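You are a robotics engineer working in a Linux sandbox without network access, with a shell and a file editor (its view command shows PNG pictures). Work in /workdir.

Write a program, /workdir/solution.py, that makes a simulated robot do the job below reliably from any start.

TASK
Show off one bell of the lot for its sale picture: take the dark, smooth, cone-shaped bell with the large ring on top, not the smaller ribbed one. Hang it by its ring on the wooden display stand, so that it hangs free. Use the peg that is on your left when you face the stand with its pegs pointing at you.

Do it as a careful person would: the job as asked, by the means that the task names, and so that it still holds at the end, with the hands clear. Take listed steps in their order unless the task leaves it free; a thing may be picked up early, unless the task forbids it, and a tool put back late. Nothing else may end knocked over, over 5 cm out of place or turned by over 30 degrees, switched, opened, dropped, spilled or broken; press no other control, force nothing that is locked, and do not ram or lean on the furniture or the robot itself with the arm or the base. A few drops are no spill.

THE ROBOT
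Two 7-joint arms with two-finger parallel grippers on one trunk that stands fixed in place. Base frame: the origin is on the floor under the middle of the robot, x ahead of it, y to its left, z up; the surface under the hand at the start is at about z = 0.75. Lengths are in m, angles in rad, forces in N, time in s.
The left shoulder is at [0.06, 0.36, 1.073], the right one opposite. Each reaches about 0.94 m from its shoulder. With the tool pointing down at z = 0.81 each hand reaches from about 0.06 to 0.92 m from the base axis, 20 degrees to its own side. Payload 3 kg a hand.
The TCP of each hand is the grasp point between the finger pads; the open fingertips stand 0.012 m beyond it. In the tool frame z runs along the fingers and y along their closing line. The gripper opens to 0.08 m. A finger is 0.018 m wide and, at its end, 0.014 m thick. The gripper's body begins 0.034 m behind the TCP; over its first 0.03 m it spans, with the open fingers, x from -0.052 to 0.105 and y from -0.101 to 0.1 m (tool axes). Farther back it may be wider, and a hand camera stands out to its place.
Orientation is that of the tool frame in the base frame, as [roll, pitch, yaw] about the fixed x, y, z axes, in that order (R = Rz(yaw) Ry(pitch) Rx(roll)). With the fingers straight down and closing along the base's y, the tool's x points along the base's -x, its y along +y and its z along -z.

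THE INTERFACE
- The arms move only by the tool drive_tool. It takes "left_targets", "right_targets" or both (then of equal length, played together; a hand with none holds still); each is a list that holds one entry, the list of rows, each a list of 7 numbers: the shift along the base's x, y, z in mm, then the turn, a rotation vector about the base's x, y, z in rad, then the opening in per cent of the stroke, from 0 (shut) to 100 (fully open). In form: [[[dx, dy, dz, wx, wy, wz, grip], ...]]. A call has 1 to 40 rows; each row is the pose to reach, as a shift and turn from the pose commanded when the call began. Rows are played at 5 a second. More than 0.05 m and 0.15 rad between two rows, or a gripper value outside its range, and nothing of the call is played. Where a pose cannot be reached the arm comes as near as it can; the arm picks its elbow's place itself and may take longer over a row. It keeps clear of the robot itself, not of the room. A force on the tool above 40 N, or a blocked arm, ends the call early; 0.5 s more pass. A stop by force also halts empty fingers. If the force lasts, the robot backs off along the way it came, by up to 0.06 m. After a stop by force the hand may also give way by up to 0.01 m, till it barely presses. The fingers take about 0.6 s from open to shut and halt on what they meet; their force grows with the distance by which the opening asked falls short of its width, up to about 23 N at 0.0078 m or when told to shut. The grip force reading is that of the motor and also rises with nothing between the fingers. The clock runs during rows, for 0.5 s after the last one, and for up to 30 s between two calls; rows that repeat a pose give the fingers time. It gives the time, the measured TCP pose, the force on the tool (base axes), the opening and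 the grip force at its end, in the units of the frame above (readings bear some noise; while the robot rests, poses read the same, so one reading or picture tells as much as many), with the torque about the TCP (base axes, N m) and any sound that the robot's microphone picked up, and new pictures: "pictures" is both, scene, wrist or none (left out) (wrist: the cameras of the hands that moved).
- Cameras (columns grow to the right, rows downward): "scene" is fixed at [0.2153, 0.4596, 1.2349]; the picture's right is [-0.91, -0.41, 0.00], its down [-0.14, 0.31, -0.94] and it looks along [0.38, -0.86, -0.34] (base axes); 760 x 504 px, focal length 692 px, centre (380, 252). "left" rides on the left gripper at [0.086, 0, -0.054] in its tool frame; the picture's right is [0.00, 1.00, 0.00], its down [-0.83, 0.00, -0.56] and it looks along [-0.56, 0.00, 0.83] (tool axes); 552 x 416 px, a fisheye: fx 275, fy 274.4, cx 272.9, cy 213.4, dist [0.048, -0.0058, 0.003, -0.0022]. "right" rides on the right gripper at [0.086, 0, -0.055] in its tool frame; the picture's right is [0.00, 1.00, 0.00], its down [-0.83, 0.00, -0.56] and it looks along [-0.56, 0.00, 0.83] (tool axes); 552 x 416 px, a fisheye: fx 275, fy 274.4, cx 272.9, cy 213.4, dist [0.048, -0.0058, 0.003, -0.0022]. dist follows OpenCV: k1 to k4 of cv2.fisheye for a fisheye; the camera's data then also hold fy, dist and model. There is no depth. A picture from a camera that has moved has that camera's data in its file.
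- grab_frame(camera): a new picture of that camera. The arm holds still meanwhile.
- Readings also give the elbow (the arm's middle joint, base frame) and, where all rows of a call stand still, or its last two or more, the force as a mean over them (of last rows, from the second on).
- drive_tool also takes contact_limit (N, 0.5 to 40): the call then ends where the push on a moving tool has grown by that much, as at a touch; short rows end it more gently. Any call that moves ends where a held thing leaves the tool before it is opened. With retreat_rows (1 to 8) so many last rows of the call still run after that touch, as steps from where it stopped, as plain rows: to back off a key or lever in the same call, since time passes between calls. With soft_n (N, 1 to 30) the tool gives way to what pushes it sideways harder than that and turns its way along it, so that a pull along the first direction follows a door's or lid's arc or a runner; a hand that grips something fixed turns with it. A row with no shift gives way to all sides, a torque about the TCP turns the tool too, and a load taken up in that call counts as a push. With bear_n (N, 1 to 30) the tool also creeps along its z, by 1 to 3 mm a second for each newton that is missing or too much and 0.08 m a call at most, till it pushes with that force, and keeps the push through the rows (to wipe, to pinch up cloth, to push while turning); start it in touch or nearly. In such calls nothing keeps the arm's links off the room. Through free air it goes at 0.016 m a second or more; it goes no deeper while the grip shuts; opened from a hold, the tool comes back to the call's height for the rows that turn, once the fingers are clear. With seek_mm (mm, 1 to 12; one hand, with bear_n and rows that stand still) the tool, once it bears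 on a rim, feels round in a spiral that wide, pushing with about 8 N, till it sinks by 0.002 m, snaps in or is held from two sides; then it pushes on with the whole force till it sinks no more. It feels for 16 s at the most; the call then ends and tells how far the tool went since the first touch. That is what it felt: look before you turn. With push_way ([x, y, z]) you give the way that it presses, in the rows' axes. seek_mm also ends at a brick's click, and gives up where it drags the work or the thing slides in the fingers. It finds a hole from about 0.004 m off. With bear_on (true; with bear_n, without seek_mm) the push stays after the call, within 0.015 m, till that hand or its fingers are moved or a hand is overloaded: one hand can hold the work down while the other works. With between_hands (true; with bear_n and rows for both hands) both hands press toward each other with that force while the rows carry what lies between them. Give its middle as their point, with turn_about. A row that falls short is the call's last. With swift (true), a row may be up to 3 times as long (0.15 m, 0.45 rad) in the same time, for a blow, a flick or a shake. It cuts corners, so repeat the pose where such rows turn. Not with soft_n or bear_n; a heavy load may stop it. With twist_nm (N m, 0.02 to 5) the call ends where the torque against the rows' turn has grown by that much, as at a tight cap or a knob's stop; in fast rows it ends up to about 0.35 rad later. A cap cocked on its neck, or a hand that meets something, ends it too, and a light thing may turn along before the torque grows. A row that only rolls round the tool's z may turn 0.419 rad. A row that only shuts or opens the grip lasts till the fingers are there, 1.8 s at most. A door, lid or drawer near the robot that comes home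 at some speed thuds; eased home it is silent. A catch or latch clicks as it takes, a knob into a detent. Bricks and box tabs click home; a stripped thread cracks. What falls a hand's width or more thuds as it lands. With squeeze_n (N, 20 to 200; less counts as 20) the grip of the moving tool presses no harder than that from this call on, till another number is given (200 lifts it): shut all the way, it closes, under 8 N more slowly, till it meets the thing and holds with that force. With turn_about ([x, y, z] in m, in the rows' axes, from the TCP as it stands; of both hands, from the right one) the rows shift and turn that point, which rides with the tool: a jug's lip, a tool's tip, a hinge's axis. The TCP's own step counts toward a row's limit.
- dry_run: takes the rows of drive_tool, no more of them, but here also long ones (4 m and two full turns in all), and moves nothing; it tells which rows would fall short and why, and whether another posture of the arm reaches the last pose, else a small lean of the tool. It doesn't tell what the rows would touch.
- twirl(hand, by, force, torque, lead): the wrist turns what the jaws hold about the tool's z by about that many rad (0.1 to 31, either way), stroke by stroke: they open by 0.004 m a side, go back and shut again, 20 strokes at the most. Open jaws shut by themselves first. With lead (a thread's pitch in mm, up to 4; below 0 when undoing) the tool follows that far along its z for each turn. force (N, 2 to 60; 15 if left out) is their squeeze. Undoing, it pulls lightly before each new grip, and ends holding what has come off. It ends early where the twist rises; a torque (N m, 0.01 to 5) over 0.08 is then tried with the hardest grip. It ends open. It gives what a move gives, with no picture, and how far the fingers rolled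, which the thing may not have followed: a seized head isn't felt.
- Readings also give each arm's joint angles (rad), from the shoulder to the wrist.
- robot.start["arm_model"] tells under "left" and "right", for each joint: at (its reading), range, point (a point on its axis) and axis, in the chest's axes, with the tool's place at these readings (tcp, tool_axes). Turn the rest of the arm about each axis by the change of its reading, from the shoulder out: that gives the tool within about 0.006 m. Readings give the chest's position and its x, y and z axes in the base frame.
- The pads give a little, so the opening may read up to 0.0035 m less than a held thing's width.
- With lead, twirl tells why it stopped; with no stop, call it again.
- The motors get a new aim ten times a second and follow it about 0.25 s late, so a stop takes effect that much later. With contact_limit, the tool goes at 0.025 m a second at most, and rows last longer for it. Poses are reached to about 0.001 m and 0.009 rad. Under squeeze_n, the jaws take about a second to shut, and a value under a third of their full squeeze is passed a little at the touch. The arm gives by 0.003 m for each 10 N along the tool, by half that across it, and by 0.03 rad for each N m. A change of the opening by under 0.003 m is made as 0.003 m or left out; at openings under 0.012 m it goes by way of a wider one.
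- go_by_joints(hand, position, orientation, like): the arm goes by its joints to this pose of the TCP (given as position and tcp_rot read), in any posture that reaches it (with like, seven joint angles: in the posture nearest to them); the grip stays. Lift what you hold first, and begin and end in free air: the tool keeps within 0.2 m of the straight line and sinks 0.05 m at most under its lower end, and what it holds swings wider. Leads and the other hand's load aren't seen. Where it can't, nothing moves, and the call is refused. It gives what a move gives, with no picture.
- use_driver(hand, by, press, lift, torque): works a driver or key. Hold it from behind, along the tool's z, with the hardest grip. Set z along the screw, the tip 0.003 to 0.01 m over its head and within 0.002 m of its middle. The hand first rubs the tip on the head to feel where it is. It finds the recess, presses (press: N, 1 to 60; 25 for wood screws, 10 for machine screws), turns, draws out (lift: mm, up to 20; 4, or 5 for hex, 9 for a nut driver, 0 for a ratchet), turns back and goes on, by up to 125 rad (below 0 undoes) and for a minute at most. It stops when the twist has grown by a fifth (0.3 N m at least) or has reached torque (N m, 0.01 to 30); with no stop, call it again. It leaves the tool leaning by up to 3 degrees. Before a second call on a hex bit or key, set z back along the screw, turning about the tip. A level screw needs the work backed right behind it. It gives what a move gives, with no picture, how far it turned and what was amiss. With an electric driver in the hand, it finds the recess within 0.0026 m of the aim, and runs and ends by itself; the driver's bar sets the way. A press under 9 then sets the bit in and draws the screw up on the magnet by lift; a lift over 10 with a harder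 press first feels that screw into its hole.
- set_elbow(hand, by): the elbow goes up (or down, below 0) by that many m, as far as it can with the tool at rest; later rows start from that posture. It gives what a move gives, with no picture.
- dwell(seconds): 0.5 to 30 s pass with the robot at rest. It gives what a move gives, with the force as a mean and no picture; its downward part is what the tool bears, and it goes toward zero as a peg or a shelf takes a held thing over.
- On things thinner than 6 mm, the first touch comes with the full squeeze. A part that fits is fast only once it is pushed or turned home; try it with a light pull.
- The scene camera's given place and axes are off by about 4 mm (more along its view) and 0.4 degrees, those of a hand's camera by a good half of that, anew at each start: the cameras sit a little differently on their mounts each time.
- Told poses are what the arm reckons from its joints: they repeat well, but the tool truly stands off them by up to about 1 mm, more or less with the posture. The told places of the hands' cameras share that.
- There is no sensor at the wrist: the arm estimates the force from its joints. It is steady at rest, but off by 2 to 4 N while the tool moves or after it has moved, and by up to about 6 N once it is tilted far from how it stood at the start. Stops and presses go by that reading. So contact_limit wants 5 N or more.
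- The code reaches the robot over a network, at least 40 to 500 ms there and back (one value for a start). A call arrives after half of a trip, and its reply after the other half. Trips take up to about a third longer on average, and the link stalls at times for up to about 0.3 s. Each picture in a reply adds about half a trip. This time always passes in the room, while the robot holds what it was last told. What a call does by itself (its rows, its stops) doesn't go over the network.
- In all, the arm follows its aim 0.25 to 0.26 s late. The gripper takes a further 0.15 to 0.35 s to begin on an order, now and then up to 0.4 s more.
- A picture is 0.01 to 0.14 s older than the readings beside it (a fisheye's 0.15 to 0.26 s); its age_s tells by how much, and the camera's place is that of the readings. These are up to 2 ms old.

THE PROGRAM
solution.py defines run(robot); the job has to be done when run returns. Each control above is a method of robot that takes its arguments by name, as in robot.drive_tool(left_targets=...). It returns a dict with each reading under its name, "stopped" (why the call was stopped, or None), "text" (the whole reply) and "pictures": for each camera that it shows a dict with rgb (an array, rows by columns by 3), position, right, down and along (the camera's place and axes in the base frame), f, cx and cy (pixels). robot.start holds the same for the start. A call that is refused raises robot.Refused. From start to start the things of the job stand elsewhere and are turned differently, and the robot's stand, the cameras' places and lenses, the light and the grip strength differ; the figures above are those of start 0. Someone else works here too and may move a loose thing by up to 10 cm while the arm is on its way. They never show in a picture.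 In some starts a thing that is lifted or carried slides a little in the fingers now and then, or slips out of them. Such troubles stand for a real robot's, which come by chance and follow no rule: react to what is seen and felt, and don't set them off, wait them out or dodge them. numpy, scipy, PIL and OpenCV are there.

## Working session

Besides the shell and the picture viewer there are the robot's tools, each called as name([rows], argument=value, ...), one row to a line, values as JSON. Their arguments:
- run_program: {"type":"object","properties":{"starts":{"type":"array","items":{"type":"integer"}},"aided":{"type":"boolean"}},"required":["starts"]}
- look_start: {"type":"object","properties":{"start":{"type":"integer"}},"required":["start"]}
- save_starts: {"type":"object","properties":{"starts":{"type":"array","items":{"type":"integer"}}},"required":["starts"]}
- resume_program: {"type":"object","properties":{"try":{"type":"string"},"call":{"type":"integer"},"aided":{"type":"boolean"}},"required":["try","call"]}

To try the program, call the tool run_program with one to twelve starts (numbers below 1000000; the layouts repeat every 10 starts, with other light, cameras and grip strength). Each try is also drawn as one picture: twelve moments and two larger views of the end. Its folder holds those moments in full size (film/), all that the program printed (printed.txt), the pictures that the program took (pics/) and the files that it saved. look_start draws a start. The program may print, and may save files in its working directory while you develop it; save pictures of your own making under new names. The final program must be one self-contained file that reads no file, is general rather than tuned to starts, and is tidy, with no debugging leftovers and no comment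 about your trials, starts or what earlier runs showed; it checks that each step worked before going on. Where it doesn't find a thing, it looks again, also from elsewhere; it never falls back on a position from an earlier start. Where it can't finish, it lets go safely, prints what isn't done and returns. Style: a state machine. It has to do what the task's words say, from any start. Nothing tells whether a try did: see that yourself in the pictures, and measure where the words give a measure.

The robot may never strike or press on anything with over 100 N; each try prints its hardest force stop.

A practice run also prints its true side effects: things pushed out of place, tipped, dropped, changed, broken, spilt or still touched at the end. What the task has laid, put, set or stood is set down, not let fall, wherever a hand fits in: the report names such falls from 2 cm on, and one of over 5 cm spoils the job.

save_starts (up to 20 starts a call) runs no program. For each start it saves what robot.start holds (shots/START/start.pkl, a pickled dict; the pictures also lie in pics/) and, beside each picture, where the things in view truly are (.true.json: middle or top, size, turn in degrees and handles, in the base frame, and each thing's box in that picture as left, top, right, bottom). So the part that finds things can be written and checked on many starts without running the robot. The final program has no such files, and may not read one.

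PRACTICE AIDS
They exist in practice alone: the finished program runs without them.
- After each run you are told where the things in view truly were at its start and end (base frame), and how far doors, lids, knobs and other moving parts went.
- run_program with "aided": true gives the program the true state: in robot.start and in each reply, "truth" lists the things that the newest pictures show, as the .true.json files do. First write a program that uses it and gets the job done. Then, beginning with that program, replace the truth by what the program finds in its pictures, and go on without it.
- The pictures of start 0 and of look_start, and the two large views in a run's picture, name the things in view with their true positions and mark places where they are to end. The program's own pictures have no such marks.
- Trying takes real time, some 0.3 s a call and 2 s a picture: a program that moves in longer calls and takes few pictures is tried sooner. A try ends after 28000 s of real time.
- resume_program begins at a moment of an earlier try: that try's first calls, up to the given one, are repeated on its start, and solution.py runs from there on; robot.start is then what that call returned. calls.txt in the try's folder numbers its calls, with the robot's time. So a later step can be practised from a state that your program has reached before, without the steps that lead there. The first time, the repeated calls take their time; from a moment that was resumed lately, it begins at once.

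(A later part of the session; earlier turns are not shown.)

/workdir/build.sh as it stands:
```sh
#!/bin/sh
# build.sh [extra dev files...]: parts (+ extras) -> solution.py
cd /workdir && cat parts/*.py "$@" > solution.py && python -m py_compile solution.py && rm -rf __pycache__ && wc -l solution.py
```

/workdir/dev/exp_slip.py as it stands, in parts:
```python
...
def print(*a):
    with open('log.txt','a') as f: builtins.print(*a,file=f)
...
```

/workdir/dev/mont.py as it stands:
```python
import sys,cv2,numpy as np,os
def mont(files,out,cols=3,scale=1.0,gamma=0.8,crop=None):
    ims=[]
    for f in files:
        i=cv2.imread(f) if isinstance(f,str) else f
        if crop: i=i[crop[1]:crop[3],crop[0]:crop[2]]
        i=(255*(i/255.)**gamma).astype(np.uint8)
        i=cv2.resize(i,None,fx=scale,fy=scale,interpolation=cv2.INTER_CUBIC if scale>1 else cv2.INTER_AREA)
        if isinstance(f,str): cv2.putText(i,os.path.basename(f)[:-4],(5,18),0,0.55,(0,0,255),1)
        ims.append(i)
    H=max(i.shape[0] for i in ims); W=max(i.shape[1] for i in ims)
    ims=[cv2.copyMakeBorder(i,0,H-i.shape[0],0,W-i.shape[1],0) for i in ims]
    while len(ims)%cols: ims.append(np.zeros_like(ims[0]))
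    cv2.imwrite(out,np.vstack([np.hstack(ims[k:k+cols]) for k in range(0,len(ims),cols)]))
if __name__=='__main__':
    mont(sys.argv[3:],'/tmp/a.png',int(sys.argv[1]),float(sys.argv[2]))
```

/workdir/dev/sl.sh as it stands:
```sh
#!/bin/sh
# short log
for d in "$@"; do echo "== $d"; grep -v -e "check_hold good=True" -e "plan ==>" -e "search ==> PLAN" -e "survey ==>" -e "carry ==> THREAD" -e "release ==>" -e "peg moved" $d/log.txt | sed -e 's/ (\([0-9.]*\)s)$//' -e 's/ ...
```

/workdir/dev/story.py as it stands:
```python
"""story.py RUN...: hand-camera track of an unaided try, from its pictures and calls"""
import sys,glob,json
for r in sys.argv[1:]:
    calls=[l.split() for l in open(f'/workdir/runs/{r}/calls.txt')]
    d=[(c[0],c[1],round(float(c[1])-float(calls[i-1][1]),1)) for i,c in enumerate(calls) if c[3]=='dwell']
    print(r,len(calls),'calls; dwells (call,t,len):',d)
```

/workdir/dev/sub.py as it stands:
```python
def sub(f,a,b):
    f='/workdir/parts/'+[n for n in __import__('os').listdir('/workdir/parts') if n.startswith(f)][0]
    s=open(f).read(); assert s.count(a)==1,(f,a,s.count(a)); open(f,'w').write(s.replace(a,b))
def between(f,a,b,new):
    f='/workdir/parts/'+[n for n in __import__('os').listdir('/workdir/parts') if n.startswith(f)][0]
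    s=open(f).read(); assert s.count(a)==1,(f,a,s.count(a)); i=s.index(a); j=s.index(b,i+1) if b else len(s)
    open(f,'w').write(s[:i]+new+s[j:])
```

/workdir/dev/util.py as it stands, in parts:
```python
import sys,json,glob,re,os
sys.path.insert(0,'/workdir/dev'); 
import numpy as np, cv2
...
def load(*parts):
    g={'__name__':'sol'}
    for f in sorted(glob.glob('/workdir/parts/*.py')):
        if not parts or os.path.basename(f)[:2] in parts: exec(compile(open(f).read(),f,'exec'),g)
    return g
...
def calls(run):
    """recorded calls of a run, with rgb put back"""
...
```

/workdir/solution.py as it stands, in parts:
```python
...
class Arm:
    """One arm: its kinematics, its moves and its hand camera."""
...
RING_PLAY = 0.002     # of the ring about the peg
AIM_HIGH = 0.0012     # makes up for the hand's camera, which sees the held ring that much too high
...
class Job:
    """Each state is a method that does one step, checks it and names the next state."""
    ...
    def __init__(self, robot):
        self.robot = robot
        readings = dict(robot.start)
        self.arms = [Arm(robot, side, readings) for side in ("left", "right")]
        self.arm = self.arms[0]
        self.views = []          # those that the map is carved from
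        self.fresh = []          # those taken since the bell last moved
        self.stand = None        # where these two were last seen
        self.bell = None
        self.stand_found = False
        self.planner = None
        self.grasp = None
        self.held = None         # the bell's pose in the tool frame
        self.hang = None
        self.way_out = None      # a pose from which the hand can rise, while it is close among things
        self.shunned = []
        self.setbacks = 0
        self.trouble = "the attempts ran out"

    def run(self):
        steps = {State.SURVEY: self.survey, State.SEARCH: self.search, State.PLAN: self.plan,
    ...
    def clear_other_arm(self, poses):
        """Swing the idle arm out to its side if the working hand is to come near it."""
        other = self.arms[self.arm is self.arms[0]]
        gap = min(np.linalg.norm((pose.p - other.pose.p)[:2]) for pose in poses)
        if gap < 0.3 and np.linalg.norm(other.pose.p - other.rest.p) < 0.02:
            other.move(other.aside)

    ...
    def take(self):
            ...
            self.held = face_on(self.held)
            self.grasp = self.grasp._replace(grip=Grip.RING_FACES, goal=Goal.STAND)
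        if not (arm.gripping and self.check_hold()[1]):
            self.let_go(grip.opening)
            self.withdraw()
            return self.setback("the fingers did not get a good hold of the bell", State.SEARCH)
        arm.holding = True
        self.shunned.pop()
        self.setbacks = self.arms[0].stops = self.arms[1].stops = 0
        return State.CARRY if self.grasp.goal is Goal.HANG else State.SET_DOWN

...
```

```bash
cd /workdir && dev/sl.sh runs/044_start* | grep -v -e 'spot .*None' -e calibrate -e propped -e 'route held' | cut -c1-150; for d in runs/044_start*; do grep 'check_hold.*peg [0-9]' $d/log.txt | sed 's/.*peg/peg/'; done
```

```text
== runs/044_start62
[24] inspect spot [0.743 0.054] -> [742.9  53.6 750. ] tilt 0
[24] grasp left RING_EDGES HANG cost 0.79 pick 0.41 pitch 10 roll 0 yaw 3 in [-0.    0.    0.07]
[37] take ==> CARRY t=66 left w=0.0139 TRUE [0.743, 0.054, 0.774] y94 t0
[43] set_down ==> SEARCH t=90 left w=0.0359 TRUE [0.298, -0.265, 0.758] y96 t107
######## afresh
[69] inspect spot [ 0.284 -0.267] -> [ 274.7 -267.4  764.3] tilt 106
[69] grasp left RIM STAND cost 1.22 pick 1.22 pitch 27 roll -0 yaw -174 in [0.   0.   0.07]
[81] take ==> SET_DOWN t=162 left w=0.0286 TRUE [0.298, -0.265, 0.758] y97 t107
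[88] set_down ==> SEARCH t=189 left w=0.0455 TRUE [0.5, -0.217, 0.774] y-53 t0
[106] untwist right
[113] inspect spot [ 0.5   -0.218] -> [ 499.8 -217.8  750. ] tilt 1
[113] grasp right RING_EDGES HANG cost 0.13 pick 0.00 pitch -1 roll 0 yaw 39 in [-0.    0.    0.07]
[125] take ==> CARRY t=275 right w=0.0139 TRUE [0.5, -0.217, 0.774] y-53 t0
[131] thread ==> RELEASE t=297 right w=0.0139 TRUE [0.433, -0.009, 0.922] y47 t1
[136] hanging_bell 0.99 [0.99 1.   1.  ] depth 26.2 miss [-0.2 -0.1 -1. ]
[136] verify ==> DONE t=305 right w=0.0359 TRUE [0.433, -0.009, 0.922] y47 t1
[138] finish DONE
== runs/044_start66
[24] inspect spot [0.768 0.202] -> [769.4 201.7 750. ] tilt 0
[24] grasp left RING_EDGES HANG cost 1.19 pick 1.00 pitch -5 roll 12 yaw -0 in [-0.    0.01  0.07]
[37] take ==> CARRY t=71 left w=0.0137 TRUE [0.77, 0.202, 0.774] y-93 t0
[45] set_down ==> SEARCH t=107 left w=0.0357 TRUE [0.336, -0.383, 0.774] y-99 t0
######## afresh
[73] inspect spot [ 0.336 -0.382] -> [ 335.5 -382.   750. ] tilt 0
[73] grasp left RING_EDGES HANG cost 0.56 pick 0.49 pitch 5 roll -0 yaw -10 in [-0.   -0.    0.07]
[75] take raised Blocked: the arm fell short of its aim
[75] setback the arm fell short of its aim
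[77] recover ==> SEARCH t=176 left w=0.0456 TRUE [0.336, -0.383, 0.774] y-99 t0
[89] inspect spot [ 0.336 -0.382] -> [ 335.8 -381.9  750. ] tilt 0
[89] grasp left RING_EDGES HANG cost 0.96 pick 0.89 pitch 5 roll -0 yaw -9 in [-0.   -0.    0.07]
[101] take ==> CARRY t=223 left w=0.0141 TRUE [0.336, -0.383, 0.774] y-99 t0
[106] thread ==> RELEASE t=241 left w=0.0141 TRUE [0.43, -0.056, 0.922] y-47 t2
[111] hanging_bell 0.99 [1.   1.   0.96] depth 24.2 miss [ 0.3 -0.1 -1.4]
[111] verify ==> DONE t=249 left w=0.0357 TRUE [0.43, -0.056, 0.922] y-47 t1
[112] finish DONE
== runs/044_start68
[24] inspect spot [0.702 0.082] -> [702.  82. 750.] tilt 0
[24] grasp left RING_EDGES HANG cost 0.31 pick 0.25 pitch -0 roll 0 yaw -33 in [0.   0.   0.07]
[36] take ==> CARRY t=76 left w=0.0138 TRUE [0.701, 0.081, 0.774] y-123 t0
[41] set_down ==> SEARCH t=98 left w=0.0359 TRUE [0.36, 0.36, 0.758] y-123 t107
######## afresh
[75] inspect spot [0.348 0.368] -> [340.8 372.5 763.5] tilt 106
[75] grasp right RIM STAND cost 1.51 pick 1.51 pitch 24 roll -0 yaw 147 in [0.   0.   0.07]
[87] take ==> SET_DOWN t=205 right w=0.0285 TRUE [0.36, 0.36, 0.758] y-122 t107
[92] set_down ==> SEARCH t=226 right w=0.0458 TRUE [0.328, 0.225, 0.774] y-116 t0
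[105] inspect spot [0.328 0.225] -> [327.5 224.6 750. ] tilt 0
[105] grasp right RING_EDGES HANG cost 0.18 pick 0.11 pitch 0 roll 0 yaw -26 in [0.   0.   0.07]
[116] take ==> CARRY t=278 right w=0.0138 TRUE [0.328, 0.225, 0.774] y-116 t0
[121] thread ==> RELEASE t=298 right w=0.0138 TRUE [0.547, -0.069, 0.922] y-107 t0
[126] hanging_bell 0.98 [0.96 1.   1.  ] depth 26.1 miss [-0.1 -0.1 -1. ]
[126] verify ==> DONE t=308 right w=0.0359 TRUE [0.547, -0.07, 0.921] y-107 t1
[127] finish DONE
== runs/044_start69
[24] inspect spot [0.784 0.141] -> [784.4 140.6 750. ] tilt 0
[24] grasp left RING_EDGES HANG cost 1.77 pick 1.66 pitch -0 roll 22 yaw 17 in [-0.01  0.03  0.06]
[37] take ==> CARRY t=80 left w=0.0135 TRUE [0.784, 0.141, 0.774] y107 t0
[42] set_down ==> SEARCH t=105 left w=0.0365 TRUE [0.251, 0.019, 0.774] y47 t0
######## afresh
[76] inspect spot [0.251 0.019] -> [250.   18.5 750. ] tilt 0
[76] grasp right RING_EDGES HANG cost 0.07 pick 0.01 pitch -5 roll -0 yaw -43 in [-0.   -0.    0.07]
[78] untwist right
[89] take ==> CARRY t=214 right w=0.0138 TRUE [0.25, 0.018, 0.774] y46 t0
[94] thread ==> RELEASE t=234 right w=0.0138 TRUE [0.587, 0.044, 0.922] y65 t1
[99] hanging_bell 1.00 [1. 1. 1.] depth 25.3 miss [-0.5 -0.1 -1.3]
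[99] verify ==> DONE t=244 right w=0.0357 TRUE [0.588, 0.045, 0.922] y64 t0
[100] finish DONE
peg 8.7 [0.6 0.2 1.5] (0.1s)
peg 9.8 [-0.   0.1  1. ] (0.1s)
peg 9.0 [0.4 0.1 0.7] (0.1s)
peg 9.8 [-1.1  0.2  1.7] (0.1s)
```

```bash
cd /workdir && cat > /tmp/t3.py <<'E'
import pickle,sys,numpy as np
C=pickle.load(open(f'/workdir/runs/{sys.argv[1]}/calls.pkl','rb'))
for k in range(int(sys.argv[2]),int(sys.argv[3])):
    n,kw,r=C[k]
    if n=='grab_frame': continue
    s='left' if 'left_targets' in kw else 'right' if 'right_targets' in kw else kw.get('hand','left')
    if isinstance(r,tuple): print(k,n,r); continue
    print(k,n[:9],s,len(kw.get(s+'_targets',[[]])[0]),r[s+'_position'],np.round(r[s+'_joint angles'],2).tolist(),r['stopped'], [l[:200] for l in r['text'].split('\n') if 'short' in l])
E
python /tmp/t3.py 044_start66 38 78; echo; python /tmp/t3.py 044_start69 60 82
```

```text
38 drive_too right 11 [0.1594, -0.6999, 1.1199] [-0.59, -0.78, -0.57, 2.53, -0.4, 1.32, 0.09] None []
39 drive_too left 35 [0.3336, -0.3787, 0.8064] [1.17, 1.02, 0.04, 1.22, 0.14, 0.73, 1.09] None []
41 drive_too left 2 [0.3357, -0.3784, 0.8054] [1.13, 1.01, 0.08, 1.25, 0.17, 0.68, 1.05] None []
43 drive_too left 5 [0.335, -0.3824, 0.7903] [1.13, 1.06, 0.09, 1.2, 0.17, 0.68, 1.04] None []
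44 drive_too left 6 [0.335, -0.3824, 0.7903] [1.13, 1.06, 0.09, 1.2, 0.17, 0.68, 1.04] None []
45 drive_too left 6 [0.3358, -0.3645, 0.8577] [1.11, 0.87, 0.09, 1.37, 0.18, 0.71, 1.04] None []
46 drive_too left 23 [0.3595, 0.4503, 1.1194] [0.32, -0.9, -0.48, 2.62, -0.38, 1.38, 0.08] None []
47 drive_too right 11 [0.3601, -0.4498, 1.12] [-0.04, -0.81, -0.2, 2.64, -0.15, 1.3, -0.14] None []
48 drive_too left 2 [0.3603, 0.4507, 1.1202] [0.32, -0.9, -0.48, 2.62, -0.38, 1.38, 0.08] None []
49 drive_too right 2 [0.3598, -0.4501, 1.12] [-0.05, -0.81, -0.2, 2.64, -0.15, 1.3, -0.14] None []
50 set_elbow left 0 [0.3603, 0.4496, 1.1202] [-0.07, -0.8, -0.18, 2.64, -0.13, 1.3, -0.16] None []
51 drive_too left 2 [0.3599, 0.4204, 1.1202] [-0.06, -0.82, -0.11, 2.66, -0.09, 1.31, -0.02] None []
53 drive_too left 10 [0.3598, 0.0797, 1.12] [0.27, -0.5, 0.42, 2.4, 0.21, 1.21, 0.37] None []
55 drive_too left 9 [0.6398, -0.0194, 1.0605] [0.26, 0.5, 0.41, 1.44, -0.2, 1.24, 0.5] None []
57 drive_too left 11 [0.7005, 0.3398, 1.0587] [-0.18, 0.3, 0.24, 1.71, -0.07, 1.14, -0.22] None []
59 drive_too left 16 [0.5219, 0.0061, 1.0428] [0.08, 0.15, 0.6, 1.98, -0.1, 1.03, -1.2] None []
60 drive_too left 3 [0.4986, -0.0398, 1.0395] [0.13, 0.2, 0.64, 1.94, -0.14, 1.05, -1.31] None []
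62 drive_too left 13 [0.4261, -0.0446, 1.0405] [0.24, 0.03, 0.6, 2.12, -0.03, 0.99, 0.02] None []
64 drive_too left 13 [0.4124, -0.1161, 1.0398] [0.34, 0.19, 0.63, 1.95, -0.13, 1.03, 1.49] None []
66 set_elbow left 0 [0.4124, -0.1164, 1.0402] [0.34, 0.19, 0.63, 1.95, -0.13, 1.04, 1.49] None []
67 drive_too right 11 [0.1597, -0.7003, 1.12] [-0.59, -0.77, -0.56, 2.52, -0.4, 1.33, 0.08] None []
68 drive_too left 9 [0.3294, -0.3659, 0.8995] [0.92, 1.0, 0.5, 1.05, -0.45, 1.18, 1.68] None []
70 drive_too left 15 [0.3305, -0.3665, 0.9007] [0.82, 1.08, 0.74, 1.03, -0.67, 1.24, 0.25] None []
72 drive_too left 15 [0.3288, -0.367, 0.8997] [0.75, 1.15, 0.9, 1.02, -0.83, 1.3, -1.2] None []
74 set_elbow left 0 [0.3291, -0.3665, 0.8993] [1.09, 0.95, 0.22, 1.06, -0.19, 1.15, -1.43] None []
75 drive_too left 17 [0.4087, -0.3724, 0.8798] [1.13, 1.3, 0.02, 0.47, -0.05, 1.36, -0.35] None ['left hand out of reach, approached as far as the arm can: row 12 (row 12: the arm is stretched; short by 0.005 m and 0.052 rad)']
76 dwell left 0 [0.4086, -0.3722, 0.8798] [1.13, 1.3, 0.02, 0.47, -0.05, 1.36, -0.36] None []
77 drive_too left 6 [0.4086, -0.3722, 0.8798] [1.13, 1.3, 0.02, 0.47, -0.05, 1.36, -0.36] None []

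60 drive_too left 13 [0.5201, -0.0389, 1.0396] [-0.03, 0.29, 0.8, 1.88, -0.24, 1.07, 1.56] None []
62 drive_too left 15 [0.3603, 0.4495, 1.12] [-0.28, -0.79, -0.01, 2.64, 0.0, 1.28, -0.29] None []
63 set_elbow right 0 [0.3603, -0.4499, 1.1201] [-0.16, -0.8, -0.11, 2.64, -0.08, 1.29, -0.21] None []
64 drive_too right 14 [0.5207, 0.0364, 1.0396] [0.1, 0.25, 0.65, 1.88, -0.17, 1.06, 1.52] None []
66 drive_too right 13 [0.5182, -0.0365, 1.0396] [-0.22, 0.1, 0.85, 2.07, -0.09, 1.0, 0.06] None []
68 drive_too right 13 [0.5872, -0.0577, 1.0405] [-0.38, 0.35, 1.0, 1.87, -0.34, 1.09, -1.18] None []
70 set_elbow right 0 [0.5876, -0.0579, 1.0406] [-0.24, 0.29, 0.83, 1.88, -0.25, 1.07, -1.23] None []
71 drive_too right 11 [0.2508, 0.0195, 0.9004] [-0.03, -0.12, 1.16, 2.64, 0.21, 0.56, -1.65] None []
73 drive_too right 15 [0.2503, 0.0189, 0.8994] [-0.26, -0.26, 1.44, 2.63, 0.46, 0.6, -0.33] None []
75 drive_too right 15 [0.2508, 0.0192, 0.8997] [-0.35, -0.58, 1.55, 2.58, 0.87, 0.79, 0.88] None []
77 drive_too right 15 [0.3596, -0.4501, 1.1202] [-0.43, -0.79, 0.11, 2.64, 0.08, 1.3, -0.37] None []
78 go_by_joi right 0 [0.3596, -0.45, 1.1205] [-0.29, -0.79, -0.0, 2.64, -0.01, 1.3, -0.29] None []
79 drive_too right 15 [0.25, 0.0186, 0.8574] [-0.83, -0.19, 2.0, 2.64, 0.61, 0.46, 1.38] None []
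80 drive_too right 2 [0.25, 0.0184, 0.8575] [-0.83, -0.19, 2.0, 2.64, 0.61, 0.46, 1.38] None []
```

```bash
cd /workdir && python - <<'E'
import sys; sys.path.insert(0,'/workdir/dev')
from sub import *
sub('80','''        other = self.arms[self.arm is self.arms[0]]
''','''        other = next(arm for arm in self.arms if arm is not self.arm)
''')
sub('80','''        self.setbacks = self.arms[0].stops = self.arms[1].stops = 0
''','''        self.setbacks = 0
        for either in self.arms:
            either.stops = 0
''')
E
./build.sh && awk 'length>120' solution.py | wc -l; python -m pyflakes solution.py 2>&1 | head; grep -n -i -e 'print(' -e 'open(' -e truth -e pickle solution.py; cp solution.py dev/good_045.py
```

```text
1926 solution.py
0
python3.13: No module named pyflakes
1921:        print("The bell hangs by its ring on the left peg." if done
```

run_program(starts=[130,131,132,133,134,135,136,137,138,139])

```text
start 130: the program ran to its end; ended at 184 s after 77 calls; force stops 0; side effects: none; picture: runs/045_start130/film.png
truly, at the start (base frame, m): ring top bell middle [0.756, -0.051, 0.774], turned 89.0 degrees; left peg of the display stand top [0.464, -0.335, 0.939], turned 34.0 degrees; tiny string bell middle [0.663, 0.055, 0.761], turned to 0.1 degrees (shut 0.0, open 360.0); tiny chain bell middle [0.675, -0.083, 0.756], turned to 0.0 degrees (shut 0.0, open 360.0); postal scale tare button middle [0.544, -0.585, 0.769], slid to -0.0 (shut 0.0, open 0.002); mini cow bell clip jaw middle [0.804, -0.099, 0.793], turned to -0.0 degrees (shut 0.0, open 32.0); mini cow bell clip middle [0.809, -0.098, 0.787], turned to -0.6 degrees (shut -55.0, open 55.0); small string bell middle [0.79, 0.115, 0.764], turned to -3.0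 degrees (shut 0.0, open 360.0); ribbed bell middle [0.805, -0.053, 0.766], turned -42.0 degrees; totem pole bell middle [0.867, -0.001, 0.802], turned -69.0 degrees; mini cow bell clip jaw middle [0.822, -0.136, 0.793], turned to -0.0 degrees (shut 0.0, open 32.0); mini cow bell middle [0.807, -0.099, 0.762], turned -81.0 degrees; mini cow bell clip middle [0.827, -0.135, 0.787], turned to -0.6 degrees (shut -55.0, open 55.0); display stand middle [0.505, -0.306, 0.849], turned 34.0 degrees; small chain bell middle [0.726, -0.181, 0.756], turned to -0.2 degrees (shut 0.0, open 360.0); pen middle [0.565, -0.675, 0.755], turned -30.0 degrees
truly, at the end (base frame, m): ring top bell middle [0.465, -0.337, 0.922], turned -143.0 degrees; left peg of the display stand top [0.463, -0.334, 0.939], turned 33.0 degrees; display stand middle [0.504, -0.305, 0.849], turned 33.0 degrees; postal scale tare button middle [0.544, -0.585, 0.769], slid to -0.0 (shut 0.0, open 0.002); large poly bag middle [0.612, 0.394, 0.752]; ball can lid middle [0.779, 0.485, 0.957], turned -55.0 degrees
truly, parts that move: tiny string bell turns from 0 (shut) to 360 (open) degrees: 0.1 at the start, 0.1 to 0.1 on the way, 0.1 at the end; tiny chain bell turns from 0 (shut) to 360 (open) degrees: 0 at the start, 0 to 0 on the way, 0 at the end; postal scale tare button slides from 0 (shut) to 2 (open) mm: -0 at the start, -0 to -0 on the way, -0 at the end; mini cow bell clip jaw turns from 0 (shut) to 32 (open) degrees: -0 at the start, -0 to -0 on the way, -0 at the end; mini cow bell clip turns from -55 (shut) to 55 (open) degrees: -0.6 at the start, -0.6 to -0.6 on the way, -0.6 at the end; small string bell turns from 0 (shut) to 360 (open) degrees: -3 at the start, -3 to -3 on the way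, -3 at the end; mini cow bell clip jaw turns from 0 (shut) to 32 (open) degrees: -0 at the start, -0 to -0 on the way, -0 at the end; mini cow bell clip turns from -55 (shut) to 55 (open) degrees: -0.6 at the start, -0.6 to -0.6 on the way, -0.6 at the end
The bell hangs by its ring on the left peg.

start 131: the program ran to its end; ended at 114 s after 49 calls; force stops 0; side effects: none; picture: runs/045_start131/film.png
truly, at the start (base frame, m): ring top bell middle [0.902, 0.158, 0.774], turned 83.0 degrees; left peg of the display stand top [0.578, -0.152, 0.939], turned 114.0 degrees; brass turtle middle [0.583, 0.361, 0.757], turned -50.0 degrees; tiny string bell middle [0.613, 0.155, 0.761], turned to 0.1 degrees (shut 0.0, open 360.0); display stand middle [0.556, -0.107, 0.849], turned 114.0 degrees; small string bell middle [0.74, 0.215, 0.764], turned to -3.0 degrees (shut 0.0, open 360.0); postal scale middle [0.58, -0.43, 0.759], turned -90.0 degrees; ball can lid middle [0.729, 0.585, 0.957], turned -55.0 degrees; postal scale tare button middle [0.494, -0.485, 0.769], slid to -0.0 (shut 0.0, open 0.002); tennis ball middle [0.73, 0.583, 0.918], turned -90.0 degrees; large poly bag middle [0.562, 0.494, 0.752]; iron frog figurine middle [0.698, 0.49, 0.767], turned -120.0 degrees; makeup brush middle [0.74, -0.32, 0.766], turned -10.0 degrees; tiny chain bell middle [0.625, 0.017, 0.756], turned to 0.0 degrees (shut 0.0, open 360.0); totem pole bell middle [0.817, 0.099, 0.802], turned -69.0 degrees; small chain bell middle [0.676, -0.081, 0.756], turned to -0.2 degrees (shut 0.0, open 360.0)
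truly, at the end (base frame, m): ring top bell middle [0.571, -0.156, 0.921], turned 150.0 degrees; left peg of the display stand top [0.578, -0.153, 0.939], turned 114.0 degrees; postal scale tare button middle [0.494, -0.485, 0.769], slid to -0.0 (shut 0.0, open 0.002); pen middle [0.515, -0.575, 0.755], turned -30.0 degrees; postal scale middle [0.58, -0.43, 0.759], turned -90.0 degrees; large poly bag middle [0.562, 0.494, 0.752]; ball can lid middle [0.729, 0.585, 0.957], turned -55.0 degrees; brass turtle middle [0.583, 0.361, 0.757], turned -50.0 degrees; tennis ball middle [0.73, 0.583, 0.918], turned -90.0 degrees
truly, parts that move: tiny string bell turns from 0 (shut) to 360 (open) degrees: 0.1 at the start, 0.1 to 0.1 on the way, 0.1 at the end; small string bell turns from 0 (shut) to 360 (open) degrees: -3 at the start, -3 to -3 on the way, -3 at the end; postal scale tare button slides from 0 (shut) to 2 (open) mm: -0 at the start, -0 to -0 on the way, -0 at the end; tiny chain bell turns from 0 (shut) to 360 (open) degrees: 0 at the start, 0 to 0 on the way, 0 at the end; small chain bell turns from 0 (shut) to 360 (open) degrees: -0.2 at the start, -0.2 to -0.2 on the way, -0.2 at the end; medium chain bell turns from 0 (shut) to 360 (open) degrees: -1.3 at the start, -1.3 to -1.3 on the way, -1.3 at the end; large chain bell turns from 0 (shut) to 360 (open) degrees: 0.3 at the start, 0.3 to 0.3 on the way, 0.3 at the end; mini cow bell clip jaw turns from 0 (shut) to 32 (open) degrees: -0 at the start, -0 to -0 on the way, -0 at the end
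The bell hangs by its ring on the left peg.

start 132: the program ran to its end; ended at 122 s after 52 calls; force stops 0; side effects: none; picture: runs/045_start132/film.png
truly, at the start (base frame, m): ring top bell middle [0.743, 0.054, 0.774], turned 94.0 degrees; left peg of the display stand top [0.434, -0.011, 0.939], turned 47.0 degrees; ball can lid middle [0.729, 0.535, 0.957], turned -55.0 degrees; tennis ball middle [0.73, 0.533, 0.918], turned -90.0 degrees; small chain bell clapper middle [0.663, -0.134, 0.753], turned to 0.0 degrees (shut -26.0, open 26.0); brass turtle middle [0.583, 0.311, 0.757], turned -50.0 degrees; small chain bell middle [0.676, -0.131, 0.756], turned to -0.2 degrees (shut 0.0, open 360.0); small string bell middle [0.74, 0.165, 0.764], turned to -3.0 degrees (shut 0.0, open 360.0); small string bell clapper middle [0.727, 0.171, 0.756], turned to -5.7 degrees (shut -28.0, open 28.0); postal scale middle [0.58, -0.48, 0.759], turned -90.0 degrees; tiny string bell middle [0.613, 0.104, 0.761], turned to 0.1 degrees (shut 0.0, open 360.0); tiny string bell clapper middle [0.6, 0.111, 0.755], turned to 0.1 degrees (shut -26.0, open 26.0); display stand middle [0.467, 0.027, 0.849], turned 47.0 degrees; tiny chain bell middle [0.625, -0.033, 0.756], turned to 0.0 degrees (shut 0.0, open 360.0); tennis ball can middle [0.729, 0.535, 0.854], turned -55.0 degrees; iron frog figurine middle [0.698, 0.44, 0.767], turned -120.0 degrees
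truly, at the end (base frame, m): ring top bell middle [0.433, -0.009, 0.921], turned -136.0 degrees; left peg of the display stand top [0.434, -0.011, 0.939], turned 47.0 degrees; postal scale tare button middle [0.494, -0.535, 0.769], slid to -0.0 (shut 0.0, open 0.002); ball can lid middle [0.729, 0.535, 0.957], turned -55.0 degrees; large poly bag middle [0.563, 0.444, 0.752]; postal scale middle [0.58, -0.48, 0.759], turned -90.0 degrees; tennis ball middle [0.73, 0.533, 0.918], turned -90.0 degrees; pen middle [0.515, -0.625, 0.755], turned -30.0 degrees; brass turtle middle [0.583, 0.311, 0.757], turned -50.0 degrees
truly, parts that move: small chain bell clapper turns from -26 (shut) to 26 (open) degrees: 0 at the start, 0 to 0 on the way, 0 at the end; small chain bell turns from 0 (shut) to 360 (open) degrees: -0.2 at the start, -0.2 to -0.2 on the way, -0.2 at the end; small string bell turns from 0 (shut) to 360 (open) degrees: -3 at the start, -3 to -3 on the way, -3 at the end; small string bell clapper turns from -28 (shut) to 28 (open) degrees: -5.7 at the start, -5.7 to -5.7 on the way, -5.7 at the end; tiny string bell turns from 0 (shut) to 360 (open) degrees: 0.1 at the start, 0.1 to 0.1 on the way, 0.1 at the end; tiny string bell clapper turns from -26 (shut) to 26 (open) degrees: 0.1 at the start, 0.1 to 0.1 on the way, 0.1 at the end; tiny chain bell turns from 0 (shut) to 360 (open) degrees: 0 at the start, 0 to 0 on the way, 0 at the end; medium chain bell turns from 0 (shut) to 360 (open) degrees: -1.3 at the start, -1.3 to -1.3 on the way, -1.3 at the end
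The bell hangs by its ring on the left peg.

start 133: the program ran to its end; ended at 265 s after 121 calls; force stops 0; side effects: none; picture: runs/045_start133/film.png
truly, at the start (base frame, m): ring top bell middle [0.843, 0.142, 0.774], turned 69.0 degrees; left peg of the display stand top [0.504, 0.054, 0.939], turned -24.0 degrees; display stand middle [0.55, 0.035, 0.849], turned -24.0 degrees; tiny string bell middle [0.613, 0.104, 0.761], turned to 0.1 degrees (shut 0.0, open 360.0); brass turtle middle [0.583, 0.311, 0.757], turned -50.0 degrees; small chain bell clapper middle [0.663, -0.134, 0.753], turned to 0.0 degrees (shut -26.0, open 26.0); small chain bell middle [0.676, -0.131, 0.756], turned to -0.2 degrees (shut 0.0, open 360.0); medium chain bell clapper middle [0.736, -0.155, 0.754], turned to 0.0 degrees (shut -25.0, open 25.0); medium chain bell middle [0.75, -0.153, 0.757], turned to -1.3 degrees (shut 0.0, open 360.0); postal scale middle [0.58, -0.48, 0.759], turned -90.0 degrees; mini cow bell clip jaw middle [0.772, -0.086, 0.793], turned to -0.0 degrees (shut 0.0, open 32.0); tiny chain bell middle [0.625, -0.033, 0.756], turned to 0.0 degrees (shut 0.0, open 360.0); ball can lid middle [0.729, 0.535, 0.957], turned -55.0 degrees; small string bell middle [0.74, 0.165, 0.764], turned to -3.0 degrees (shut 0.0, open 360.0); mini cow bell clip jaw middle [0.754, -0.049, 0.793], turned to -0.0 degrees (shut 0.0, open 32.0); mini cow bell clip middle [0.777, -0.085, 0.787], turned to -0.6 degrees (shut -55.0, open 55.0)
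truly, at the end (base frame, m): ring top bell middle [0.504, 0.055, 0.922], turned -24.0 degrees; left peg of the display stand top [0.504, 0.054, 0.939], turned -24.0 degrees; postal scale tare button middle [0.494, -0.535, 0.769], slid to -0.0 (shut 0.0, open 0.002); ball can lid middle [0.729, 0.535, 0.957], turned -55.0 degrees; large poly bag middle [0.563, 0.444, 0.752]; postal scale middle [0.58, -0.48, 0.759], turned -90.0 degrees; pen middle [0.515, -0.625, 0.755], turned -30.0 degrees; tennis ball middle [0.73, 0.533, 0.918], turned -90.0 degrees; brass turtle middle [0.583, 0.311, 0.757], turned -50.0 degrees
truly, parts that move: tiny string bell turns from 0 (shut) to 360 (open) degrees: 0.1 at the start, 0.1 to 0.1 on the way, 0.1 at the end; small chain bell clapper turns from -26 (shut) to 26 (open) degrees: 0 at the start, 0 to 0 on the way, 0 at the end; small chain bell turns from 0 (shut) to 360 (open) degrees: -0.2 at the start, -0.2 to -0.2 on the way, -0.2 at the end; medium chain bell clapper turns from -25 (shut) to 25 (open) degrees: 0 at the start, 0 to 0 on the way, 0 at the end; medium chain bell turns from 0 (shut) to 360 (open) degrees: -1.3 at the start, -1.3 to -1.3 on the way, -1.3 at the end; mini cow bell clip jaw turns from 0 (shut) to 32 (open) degrees: -0 at the start, -0 to -0 on the way, -0 at the end; tiny chain bell turns from 0 (shut) to 360 (open) degrees: 0 at the start, 0 to 0 on the way, 0 at the end; small string bell turns from 0 (shut) to 360 (open) degrees: -3 at the start, -3 to -3 on the way, -3 at the end
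The bell hangs by its ring on the left peg.

start 134: the program ran to its end; ended at 209 s after 86 calls; force stops 0; side effects: none; picture: runs/045_start134/film.png
truly, at the start (base frame, m): ring top bell middle [0.895, 0.129, 0.774], turned -90.0 degrees; left peg of the display stand top [0.45, 0.034, 0.939], turned 41.0 degrees; ball can lid middle [0.729, 0.535, 0.957], turned -55.0 degrees; tennis ball middle [0.73, 0.533, 0.918], turned -90.0 degrees; small chain bell clapper middle [0.663, -0.134, 0.753], turned to 0.0 degrees (shut -26.0, open 26.0); small chain bell middle [0.676, -0.131, 0.756], turned to -0.2 degrees (shut 0.0, open 360.0); brass turtle middle [0.583, 0.311, 0.757], turned -50.0 degrees; tennis ball can middle [0.729, 0.535, 0.854], turned -55.0 degrees; tiny chain bell middle [0.625, -0.033, 0.756], turned to 0.0 degrees (shut 0.0, open 360.0); medium chain bell middle [0.75, -0.153, 0.757], turned to -1.3 degrees (shut 0.0, open 360.0); iron frog figurine middle [0.698, 0.44, 0.767], turned -120.0 degrees; mini cow bell clip jaw middle [0.772, -0.086, 0.793], turned to -0.0 degrees (shut 0.0, open 32.0); mini cow bell clip jaw middle [0.754, -0.049, 0.793], turned to -0.0 degrees (shut 0.0, open 32.0); large poly bag middle [0.563, 0.444, 0.752]; mini cow bell clip middle [0.777, -0.085, 0.787], turned to -0.6 degrees (shut -55.0, open 55.0); large chain bell middle [0.783, -0.176, 0.759], turned to 0.3 degrees (shut 0.0, open 360.0)
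truly, at the end (base frame, m): ring top bell middle [0.448, 0.036, 0.921], turned 41.0 degrees; left peg of the display stand top [0.45, 0.034, 0.939], turned 41.0 degrees; postal scale tare button middle [0.494, -0.535, 0.769], slid to -0.0 (shut 0.0, open 0.002); ball can lid middle [0.729, 0.535, 0.957], turned -55.0 degrees; large poly bag middle [0.563, 0.444, 0.752]; postal scale middle [0.58, -0.48, 0.759], turned -90.0 degrees; tennis ball middle [0.73, 0.533, 0.918], turned -90.0 degrees; pen middle [0.515, -0.625, 0.755], turned -30.0 degrees; brass turtle middle [0.583, 0.311, 0.757], turned -50.0 degrees
truly, parts that move: small chain bell clapper turns from -26 (shut) to 26 (open) degrees: 0 at the start, 0 to 0 on the way, 0 at the end; small chain bell turns from 0 (shut) to 360 (open) degrees: -0.2 at the start, -0.2 to -0.2 on the way, -0.2 at the end; tiny chain bell turns from 0 (shut) to 360 (open) degrees: 0 at the start, 0 to 0 on the way, 0 at the end; medium chain bell turns from 0 (shut) to 360 (open) degrees: -1.3 at the start, -1.3 to -1.3 on the way, -1.3 at the end; mini cow bell clip jaw turns from 0 (shut) to 32 (open) degrees: -0 at the start, -0 to -0 on the way, -0 at the end; mini cow bell clip jaw turns from 0 (shut) to 32 (open) degrees: -0 at the start, -0 to -0 on the way, -0 at the end; mini cow bell clip turns from -55 (shut) to 55 (open) degrees: -0.6 at the start, -0.6 to -0.6 on the way, -0.6 at the end; large chain bell turns from 0 (shut) to 360 (open) degrees: 0.3 at the start, 0.3 to 0.3 on the way, 0.3 at the end
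The bell hangs by its ring on the left peg.

start 135: the program ran to its end; ended at 122 s after 55 calls; force stops 0; side effects: none; picture: runs/045_start135/film.png
truly, at the start (base frame, m): ring top bell middle [0.867, -0.264, 0.774], turned -130.0 degrees; left peg of the display stand top [0.461, 0.012, 0.939], turned -7.0 degrees; display stand middle [0.511, 0.007, 0.849], turned -7.0 degrees; small chain bell clapper middle [0.663, -0.184, 0.753], turned to 0.0 degrees (shut -26.0, open 26.0); small chain bell middle [0.676, -0.181, 0.756], turned to -0.2 degrees (shut 0.0, open 360.0); tiny chain bell middle [0.625, -0.083, 0.756], turned to 0.0 degrees (shut 0.0, open 360.0); postal scale middle [0.58, -0.53, 0.759], turned -90.0 degrees; medium chain bell clapper middle [0.736, -0.205, 0.754], turned to 0.0 degrees (shut -25.0, open 25.0)
truly, at the end (base frame, m): ring top bell middle [0.461, 0.014, 0.922], turned 174.0 degrees; left peg of the display stand top [0.461, 0.012, 0.939], turned -7.0 degrees; postal scale tare button middle [0.494, -0.585, 0.769], slid to -0.0 (shut 0.0, open 0.002); ball can lid middle [0.729, 0.485, 0.957], turned -55.0 degrees; large poly bag middle [0.563, 0.394, 0.752]; tennis ball middle [0.73, 0.483, 0.918], turned -90.0 degrees; postal scale middle [0.58, -0.53, 0.759], turned -90.0 degrees; brass fish middle [0.569, 0.562, 0.757], turned -70.0 degrees; poly bag with a brass fish middle [0.571, 0.564, 0.755]
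truly, parts that move: small chain bell clapper turns from -26 (shut) to 26 (open) degrees: 0 at the start, 0 to 0 on the way, 0 at the end; small chain bell turns from 0 (shut) to 360 (open) degrees: -0.2 at the start, -0.2 to -0.2 on the way, -0.2 at the end; tiny chain bell turns from 0 (shut) to 360 (open) degrees: 0 at the start, 0 to 0 on the way, 0 at the end; medium chain bell clapper turns from -25 (shut) to 25 (open) degrees: 0 at the start, 0 to 0 on the way, 0 at the end; postal scale tare button slides from 0 (shut) to 2 (open) mm: -0 at the start, -0 to -0 on the way, -0 at the end; tiny string bell turns from 0 (shut) to 360 (open) degrees: 0.1 at the start, 0.1 to 0.1 on the way, 0.1 at the end; mini cow bell clip jaw turns from 0 (shut) to 32 (open) degrees: -0 at the start, -0 to -0 on the way, -0 at the end; mini cow bell clip turns from -55 (shut) to 55 (open) degrees: -0.6 at the start, -0.6 to -0.6 on the way, -0.6 at the end
The bell hangs by its ring on the left peg.

start 136: the program ran to its end; ended at 130 s after 49 calls; force stops 0; side effects: none; picture: runs/045_start136/film.png
truly, at the start (base frame, m): ring top bell middle [0.77, 0.202, 0.774], turned -93.0 degrees; left peg of the display stand top [0.429, -0.057, 0.939], turned -43.0 degrees; brass turtle middle [0.583, 0.311, 0.757], turned -50.0 degrees; tiny string bell middle [0.613, 0.105, 0.761], turned to 0.1 degrees (shut 0.0, open 360.0); small chain bell clapper middle [0.663, -0.134, 0.753], turned to 0.0 degrees (shut -26.0, open 26.0); small chain bell middle [0.676, -0.131, 0.756], turned to -0.2 degrees (shut 0.0, open 360.0); makeup brush middle [0.74, -0.37, 0.766], turned -10.0 degrees; display stand middle [0.467, -0.09, 0.849], turned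 -43.0 degrees; postal scale middle [0.58, -0.48, 0.759], turned -90.0 degrees; medium chain bell clapper middle [0.736, -0.155, 0.754], turned to 0.0 degrees (shut -25.0, open 25.0); medium chain bell middle [0.75, -0.153, 0.757], turned to -1.3 degrees (shut 0.0, open 360.0); bead chain middle [0.792, -0.227, 0.758], turned -90.0 degrees; large chain bell middle [0.783, -0.176, 0.759], turned to 0.3 degrees (shut 0.0, open 360.0); mini cow bell clip jaw middle [0.772, -0.086, 0.793], turned to -0.0 degrees (shut 0.0, open 32.0); large poly bag middle [0.562, 0.444, 0.752]; mini cow bell clip middle [0.777, -0.085, 0.787], turned to -0.6 degrees (shut -55.0, open 55.0)
truly, at the end (base frame, m): ring top bell middle [0.431, -0.056, 0.922], turned -46.0 degrees; left peg of the display stand top [0.429, -0.057, 0.939], turned -43.0 degrees; postal scale tare button middle [0.494, -0.535, 0.769], slid to -0.0 (shut 0.0, open 0.002); ball can lid middle [0.729, 0.535, 0.957], turned -55.0 degrees; large poly bag middle [0.562, 0.444, 0.752]; postal scale middle [0.58, -0.48, 0.759], turned -90.0 degrees; tennis ball middle [0.73, 0.533, 0.918], turned -90.0 degrees; pen middle [0.515, -0.625, 0.755], turned -30.0 degrees; brass turtle middle [0.583, 0.311, 0.757], turned -50.0 degrees
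truly, parts that move: tiny string bell turns from 0 (shut) to 360 (open) degrees: 0.1 at the start, 0.1 to 0.1 on the way, 0.1 at the end; small chain bell clapper turns from -26 (shut) to 26 (open) degrees: 0 at the start, 0 to 0 on the way, 0 at the end; small chain bell turns from 0 (shut) to 360 (open) degrees: -0.2 at the start, -0.2 to -0.2 on the way, -0.2 at the end; medium chain bell clapper turns from -25 (shut) to 25 (open) degrees: 0 at the start, 0 to 0 on the way, 0 at the end; medium chain bell turns from 0 (shut) to 360 (open) degrees: -1.3 at the start, -1.3 to -1.3 on the way, -1.3 at the end; large chain bell turns from 0 (shut) to 360 (open) degrees: 0.3 at the start, 0.3 to 0.3 on the way, 0.3 at the end; mini cow bell clip jaw turns from 0 (shut) to 32 (open) degrees: -0 at the start, -0 to -0 on the way, -0 at the end; mini cow bell clip turns from -55 (shut) to 55 (open) degrees: -0.6 at the start, -0.6 to -0.6 on the way, -0.6 at the end
The bell hangs by its ring on the left peg.

start 137: the program ran to its end; ended at 144 s after 68 calls; force stops 0; side effects: none; picture: runs/045_start137/film.png
truly, at the start (base frame, m): ring top bell middle [0.843, 0.061, 0.774], turned 98.0 degrees; left peg of the display stand top [0.623, -0.074, 0.939], turned 104.0 degrees; postal scale tare button middle [0.644, -0.285, 0.769], slid to -0.0 (shut 0.0, open 0.002); pen middle [0.665, -0.375, 0.755], turned -30.0 degrees; postal scale middle [0.73, -0.23, 0.759], turned -90.0 degrees; packing card middle [0.68, -0.51, 0.75], turned -93.0 degrees; tiny chain bell middle [0.775, 0.217, 0.756], turned to 0.0 degrees (shut 0.0, open 360.0); tiny string bell middle [0.763, 0.354, 0.761], turned to 0.1 degrees (shut 0.0, open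 360.0); display stand middle [0.609, -0.026, 0.849], turned 104.0 degrees; polishing cloth middle [0.818, -0.438, 0.751], its own corners [[0.74, -0.364, 0.751], [0.746, -0.511, 0.753], [0.893, -0.509, 0.753], [0.887, -0.362, 0.751]], 100% lying open; small chain bell middle [0.826, 0.119, 0.756], turned to -0.2 degrees (shut 0.0, open 360.0); fragile stamp middle [0.7, -0.625, 0.786], turned -82.0 degrees; mini cow bell clip jaw middle [0.904, 0.201, 0.793], turned to -0.0 degrees (shut 0.0, open 32.0)
truly, at the end (base frame, m): ring top bell middle [0.619, -0.075, 0.921], turned 108.0 degrees; left peg of the display stand top [0.623, -0.074, 0.939], turned 104.0 degrees
truly, parts that move: postal scale tare button slides from 0 (shut) to 2 (open) mm: -0 at the start, -0 to -0 on the way, -0 at the end; tiny chain bell turns from 0 (shut) to 360 (open) degrees: 0 at the start, 0 to 0 on the way, 0 at the end; tiny string bell turns from 0 (shut) to 360 (open) degrees: 0.1 at the start, 0.1 to 0.1 on the way, 0.1 at the end; small chain bell turns from 0 (shut) to 360 (open) degrees: -0.2 at the start, -0.2 to -0.2 on the way, -0.2 at the end; mini cow bell clip jaw turns from 0 (shut) to 32 (open) degrees: -0 at the start, -0 to -0 on the way, -0 at the end; medium chain bell turns from 0 (shut) to 360 (open) degrees: -1.3 at the start, -1.3 to -1.3 on the way, -1.3 at the end; mini cow bell clip jaw turns from 0 (shut) to 32 (open) degrees: -0 at the start, -0 to -0 on the way, -0 at the end; large chain bell turns from 0 (shut) to 360 (open) degrees: 0.3 at the start, 0.3 to 0.3 on the way, 0.3 at the end
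The bell hangs by its ring on the left peg.

start 138: the program ran to its end; ended at 98 s after 48 calls; force stops 0; side effects: none; picture: runs/045_start138/film.png
truly, at the start (base frame, m): ring top bell middle [0.701, 0.081, 0.774], turned -123.0 degrees; left peg of the display stand top [0.545, -0.069, 0.939], turned -107.0 degrees; display stand middle [0.532, -0.117, 0.849], turned -107.0 degrees; postal scale middle [0.58, -0.43, 0.759], turned -90.0 degrees; tiny string bell middle [0.613, 0.155, 0.761], turned to 0.1 degrees (shut 0.0, open 360.0); makeup brush middle [0.74, -0.32, 0.766], turned -10.0 degrees; postal scale tare button middle [0.494, -0.485, 0.769], slid to -0.0 (shut 0.0, open 0.002); small chain bell clapper middle [0.663, -0.084, 0.753], turned to 0.0 degrees (shut -26.0, open 26.0); small chain bell middle [0.676, -0.081, 0.756], turned to -0.2 degrees (shut 0.0, open 360.0); bead chain middle [0.792, -0.177, 0.758], turned -90.0 degrees; long white box lid middle [0.83, -0.43, 0.795], turned -87.0 degrees; medium chain bell clapper middle [0.736, -0.105, 0.754], turned to 0.0 degrees (shut -25.0, open 25.0); brass turtle middle [0.583, 0.361, 0.757], turned -50.0 degrees; medium chain bell middle [0.75, -0.103, 0.757], turned to -1.3 degrees (shut 0.0, open 360.0); large chain bell middle [0.783, -0.126, 0.759], turned to 0.3 degrees (shut 0.0, open 360.0); tiny chain bell middle [0.625, 0.017, 0.756], turned to 0.0 degrees (shut 0.0, open 360.0)
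truly, at the end (base frame, m): ring top bell middle [0.546, -0.069, 0.922], turned -107.0 degrees; left peg of the display stand top [0.545, -0.069, 0.939], turned -107.0 degrees; postal scale tare button middle [0.494, -0.485, 0.769], slid to -0.0 (shut 0.0, open 0.002); pen middle [0.515, -0.575, 0.755], turned -30.0 degrees; postal scale middle [0.58, -0.43, 0.759], turned -90.0 degrees; large poly bag middle [0.562, 0.494, 0.752]; ball can lid middle [0.729, 0.585, 0.957], turned -55.0 degrees; brass turtle middle [0.583, 0.361, 0.757], turned -50.0 degrees; tennis ball middle [0.73, 0.583, 0.918], turned -90.0 degrees
truly, parts that move: tiny string bell turns from 0 (shut) to 360 (open) degrees: 0.1 at the start, 0.1 to 0.1 on the way, 0.1 at the end; postal scale tare button slides from 0 (shut) to 2 (open) mm: -0 at the start, -0 to -0 on the way, -0 at the end; small chain bell clapper turns from -26 (shut) to 26 (open) degrees: 0 at the start, 0 to 0 on the way, 0 at the end; small chain bell turns from 0 (shut) to 360 (open) degrees: -0.2 at the start, -0.2 to -0.2 on the way, -0.2 at the end; medium chain bell clapper turns from -25 (shut) to 25 (open) degrees: 0 at the start, 0 to 0 on the way, 0 at the end; medium chain bell turns from 0 (shut) to 360 (open) degrees: -1.3 at the start, -1.3 to -1.3 on the way, -1.3 at the end; large chain bell turns from 0 (shut) to 360 (open) degrees: 0.3 at the start, 0.3 to 0.3 on the way, 0.3 at the end; tiny chain bell turns from 0 (shut) to 360 (open) degrees: 0 at the start, 0 to 0 on the way, 0 at the end
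The bell hangs by its ring on the left peg.

start 139: the program ran to its end; ended at 104 s after 48 calls; force stops 0; side effects: none; picture: runs/045_start139/film.png
truly, at the start (base frame, m): ring top bell middle [0.784, 0.141, 0.774], turned 107.0 degrees; left peg of the display stand top [0.587, 0.045, 0.939], turned -115.0 degrees; ball can lid middle [0.729, 0.535, 0.957], turned -55.0 degrees; tennis ball middle [0.73, 0.533, 0.918], turned -90.0 degrees; small chain bell middle [0.676, -0.131, 0.756], turned to -0.2 degrees (shut 0.0, open 360.0); mini cow bell clip jaw middle [0.772, -0.086, 0.793], turned to -0.0 degrees (shut 0.0, open 32.0); mini cow bell clip jaw middle [0.754, -0.049, 0.793], turned to -0.0 degrees (shut 0.0, open 32.0); display stand middle [0.567, -0.001, 0.849], turned -115.0 degrees; mini cow bell clip middle [0.777, -0.085, 0.787], turned to -0.6 degrees (shut -55.0, open 55.0); large poly bag middle [0.563, 0.444, 0.752]; medium chain bell middle [0.75, -0.153, 0.757], turned to -1.3 degrees (shut 0.0, open 360.0); tennis ball can middle [0.729, 0.535, 0.854], turned -55.0 degrees; mini cow bell clip middle [0.759, -0.048, 0.787], turned to -0.6 degrees (shut -55.0, open 55.0); brass turtle middle [0.583, 0.311, 0.757], turned -50.0 degrees; tiny chain bell middle [0.625, -0.033, 0.756], turned to 0.0 degrees (shut 0.0, open 360.0); large chain bell middle [0.783, -0.176, 0.759], turned to 0.3 degrees (shut 0.0, open 360.0)
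truly, at the end (base frame, m): ring top bell middle [0.587, 0.044, 0.922], turned 67.0 degrees; left peg of the display stand top [0.587, 0.045, 0.939], turned -115.0 degrees; postal scale tare button middle [0.494, -0.535, 0.769], slid to -0.0 (shut 0.0, open 0.002); ball can lid middle [0.729, 0.535, 0.957], turned -55.0 degrees; large poly bag middle [0.563, 0.444, 0.752]; postal scale middle [0.58, -0.48, 0.759], turned -90.0 degrees; tennis ball middle [0.73, 0.533, 0.918], turned -90.0 degrees; pen middle [0.515, -0.625, 0.755], turned -30.0 degrees; brass turtle middle [0.583, 0.311, 0.757], turned -50.0 degrees
truly, parts that move: small chain bell turns from 0 (shut) to 360 (open) degrees: -0.2 at the start, -0.2 to -0.2 on the way, -0.2 at the end; mini cow bell clip jaw turns from 0 (shut) to 32 (open) degrees: -0 at the start, -0 to -0 on the way, -0 at the end; mini cow bell clip jaw turns from 0 (shut) to 32 (open) degrees: -0 at the start, -0 to -0 on the way, -0 at the end; mini cow bell clip turns from -55 (shut) to 55 (open) degrees: -0.6 at the start, -0.6 to -0.6 on the way, -0.6 at the end; medium chain bell turns from 0 (shut) to 360 (open) degrees: -1.3 at the start, -1.3 to -1.3 on the way, -1.3 at the end; mini cow bell clip turns from -55 (shut) to 55 (open) degrees: -0.6 at the start, -0.6 to -0.6 on the way, -0.6 at the end; tiny chain bell turns from 0 (shut) to 360 (open) degrees: 0 at the start, 0 to 0 on the way, 0 at the end; large chain bell turns from 0 (shut) to 360 (open) degrees: 0.3 at the start, 0.3 to 0.3 on the way, 0.3 at the end
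The bell hangs by its ring on the left peg.
```

```bash
cd /workdir && python dev/story.py $(cd runs; ls -d 045_start*) | cut -c1-200; python - <<'E'
import glob,sys,cv2,numpy as np
sys.path.insert(0,'/workdir/dev')
from mont import mont
fs=[]
for d in sorted(glob.glob('/workdir/runs/045_start*')):
    f=sorted(glob.glob(d+'/film/*.png'))[-1]; i=cv2.imread(f); cv2.putText(i,d[-3:],(30,50),0,1,(0,0,255),2); fs.append(i)
mont(fs,'/tmp/a.png',4,0.72,0.8)
E
ls runs/045_start131/pics | tail -8
```

```text
045_start130 77 calls; dwells (call,t,len): [('74', '177.2', 2.8)]
045_start131 49 calls; dwells (call,t,len): [('46', '106.0', 2.8)]
045_start132 52 calls; dwells (call,t,len): [('48', '111.5', 2.8)]
045_start133 121 calls; dwells (call,t,len): [('46', '99.9', 1.6), ('84', '185.9', 1.6), ('119', '262.0', 2.6)]
045_start134 86 calls; dwells (call,t,len): [('82', '198.3', 2.7)]
045_start135 55 calls; dwells (call,t,len): [('53', '117.7', 2.6)]
045_start136 49 calls; dwells (call,t,len): [('47', '124.8', 3.0)]
045_start137 68 calls; dwells (call,t,len): [('65', '135.8', 2.6)]
045_start138 48 calls; dwells (call,t,len): [('46', '93.9', 2.6)]
045_start139 48 calls; dwells (call,t,len): [('46', '100.4', 2.6)]
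047_left.json
047_left.png
050_left.json
050_left.png
052_left.json
052_left.png
060_left.json
060_left.png
```

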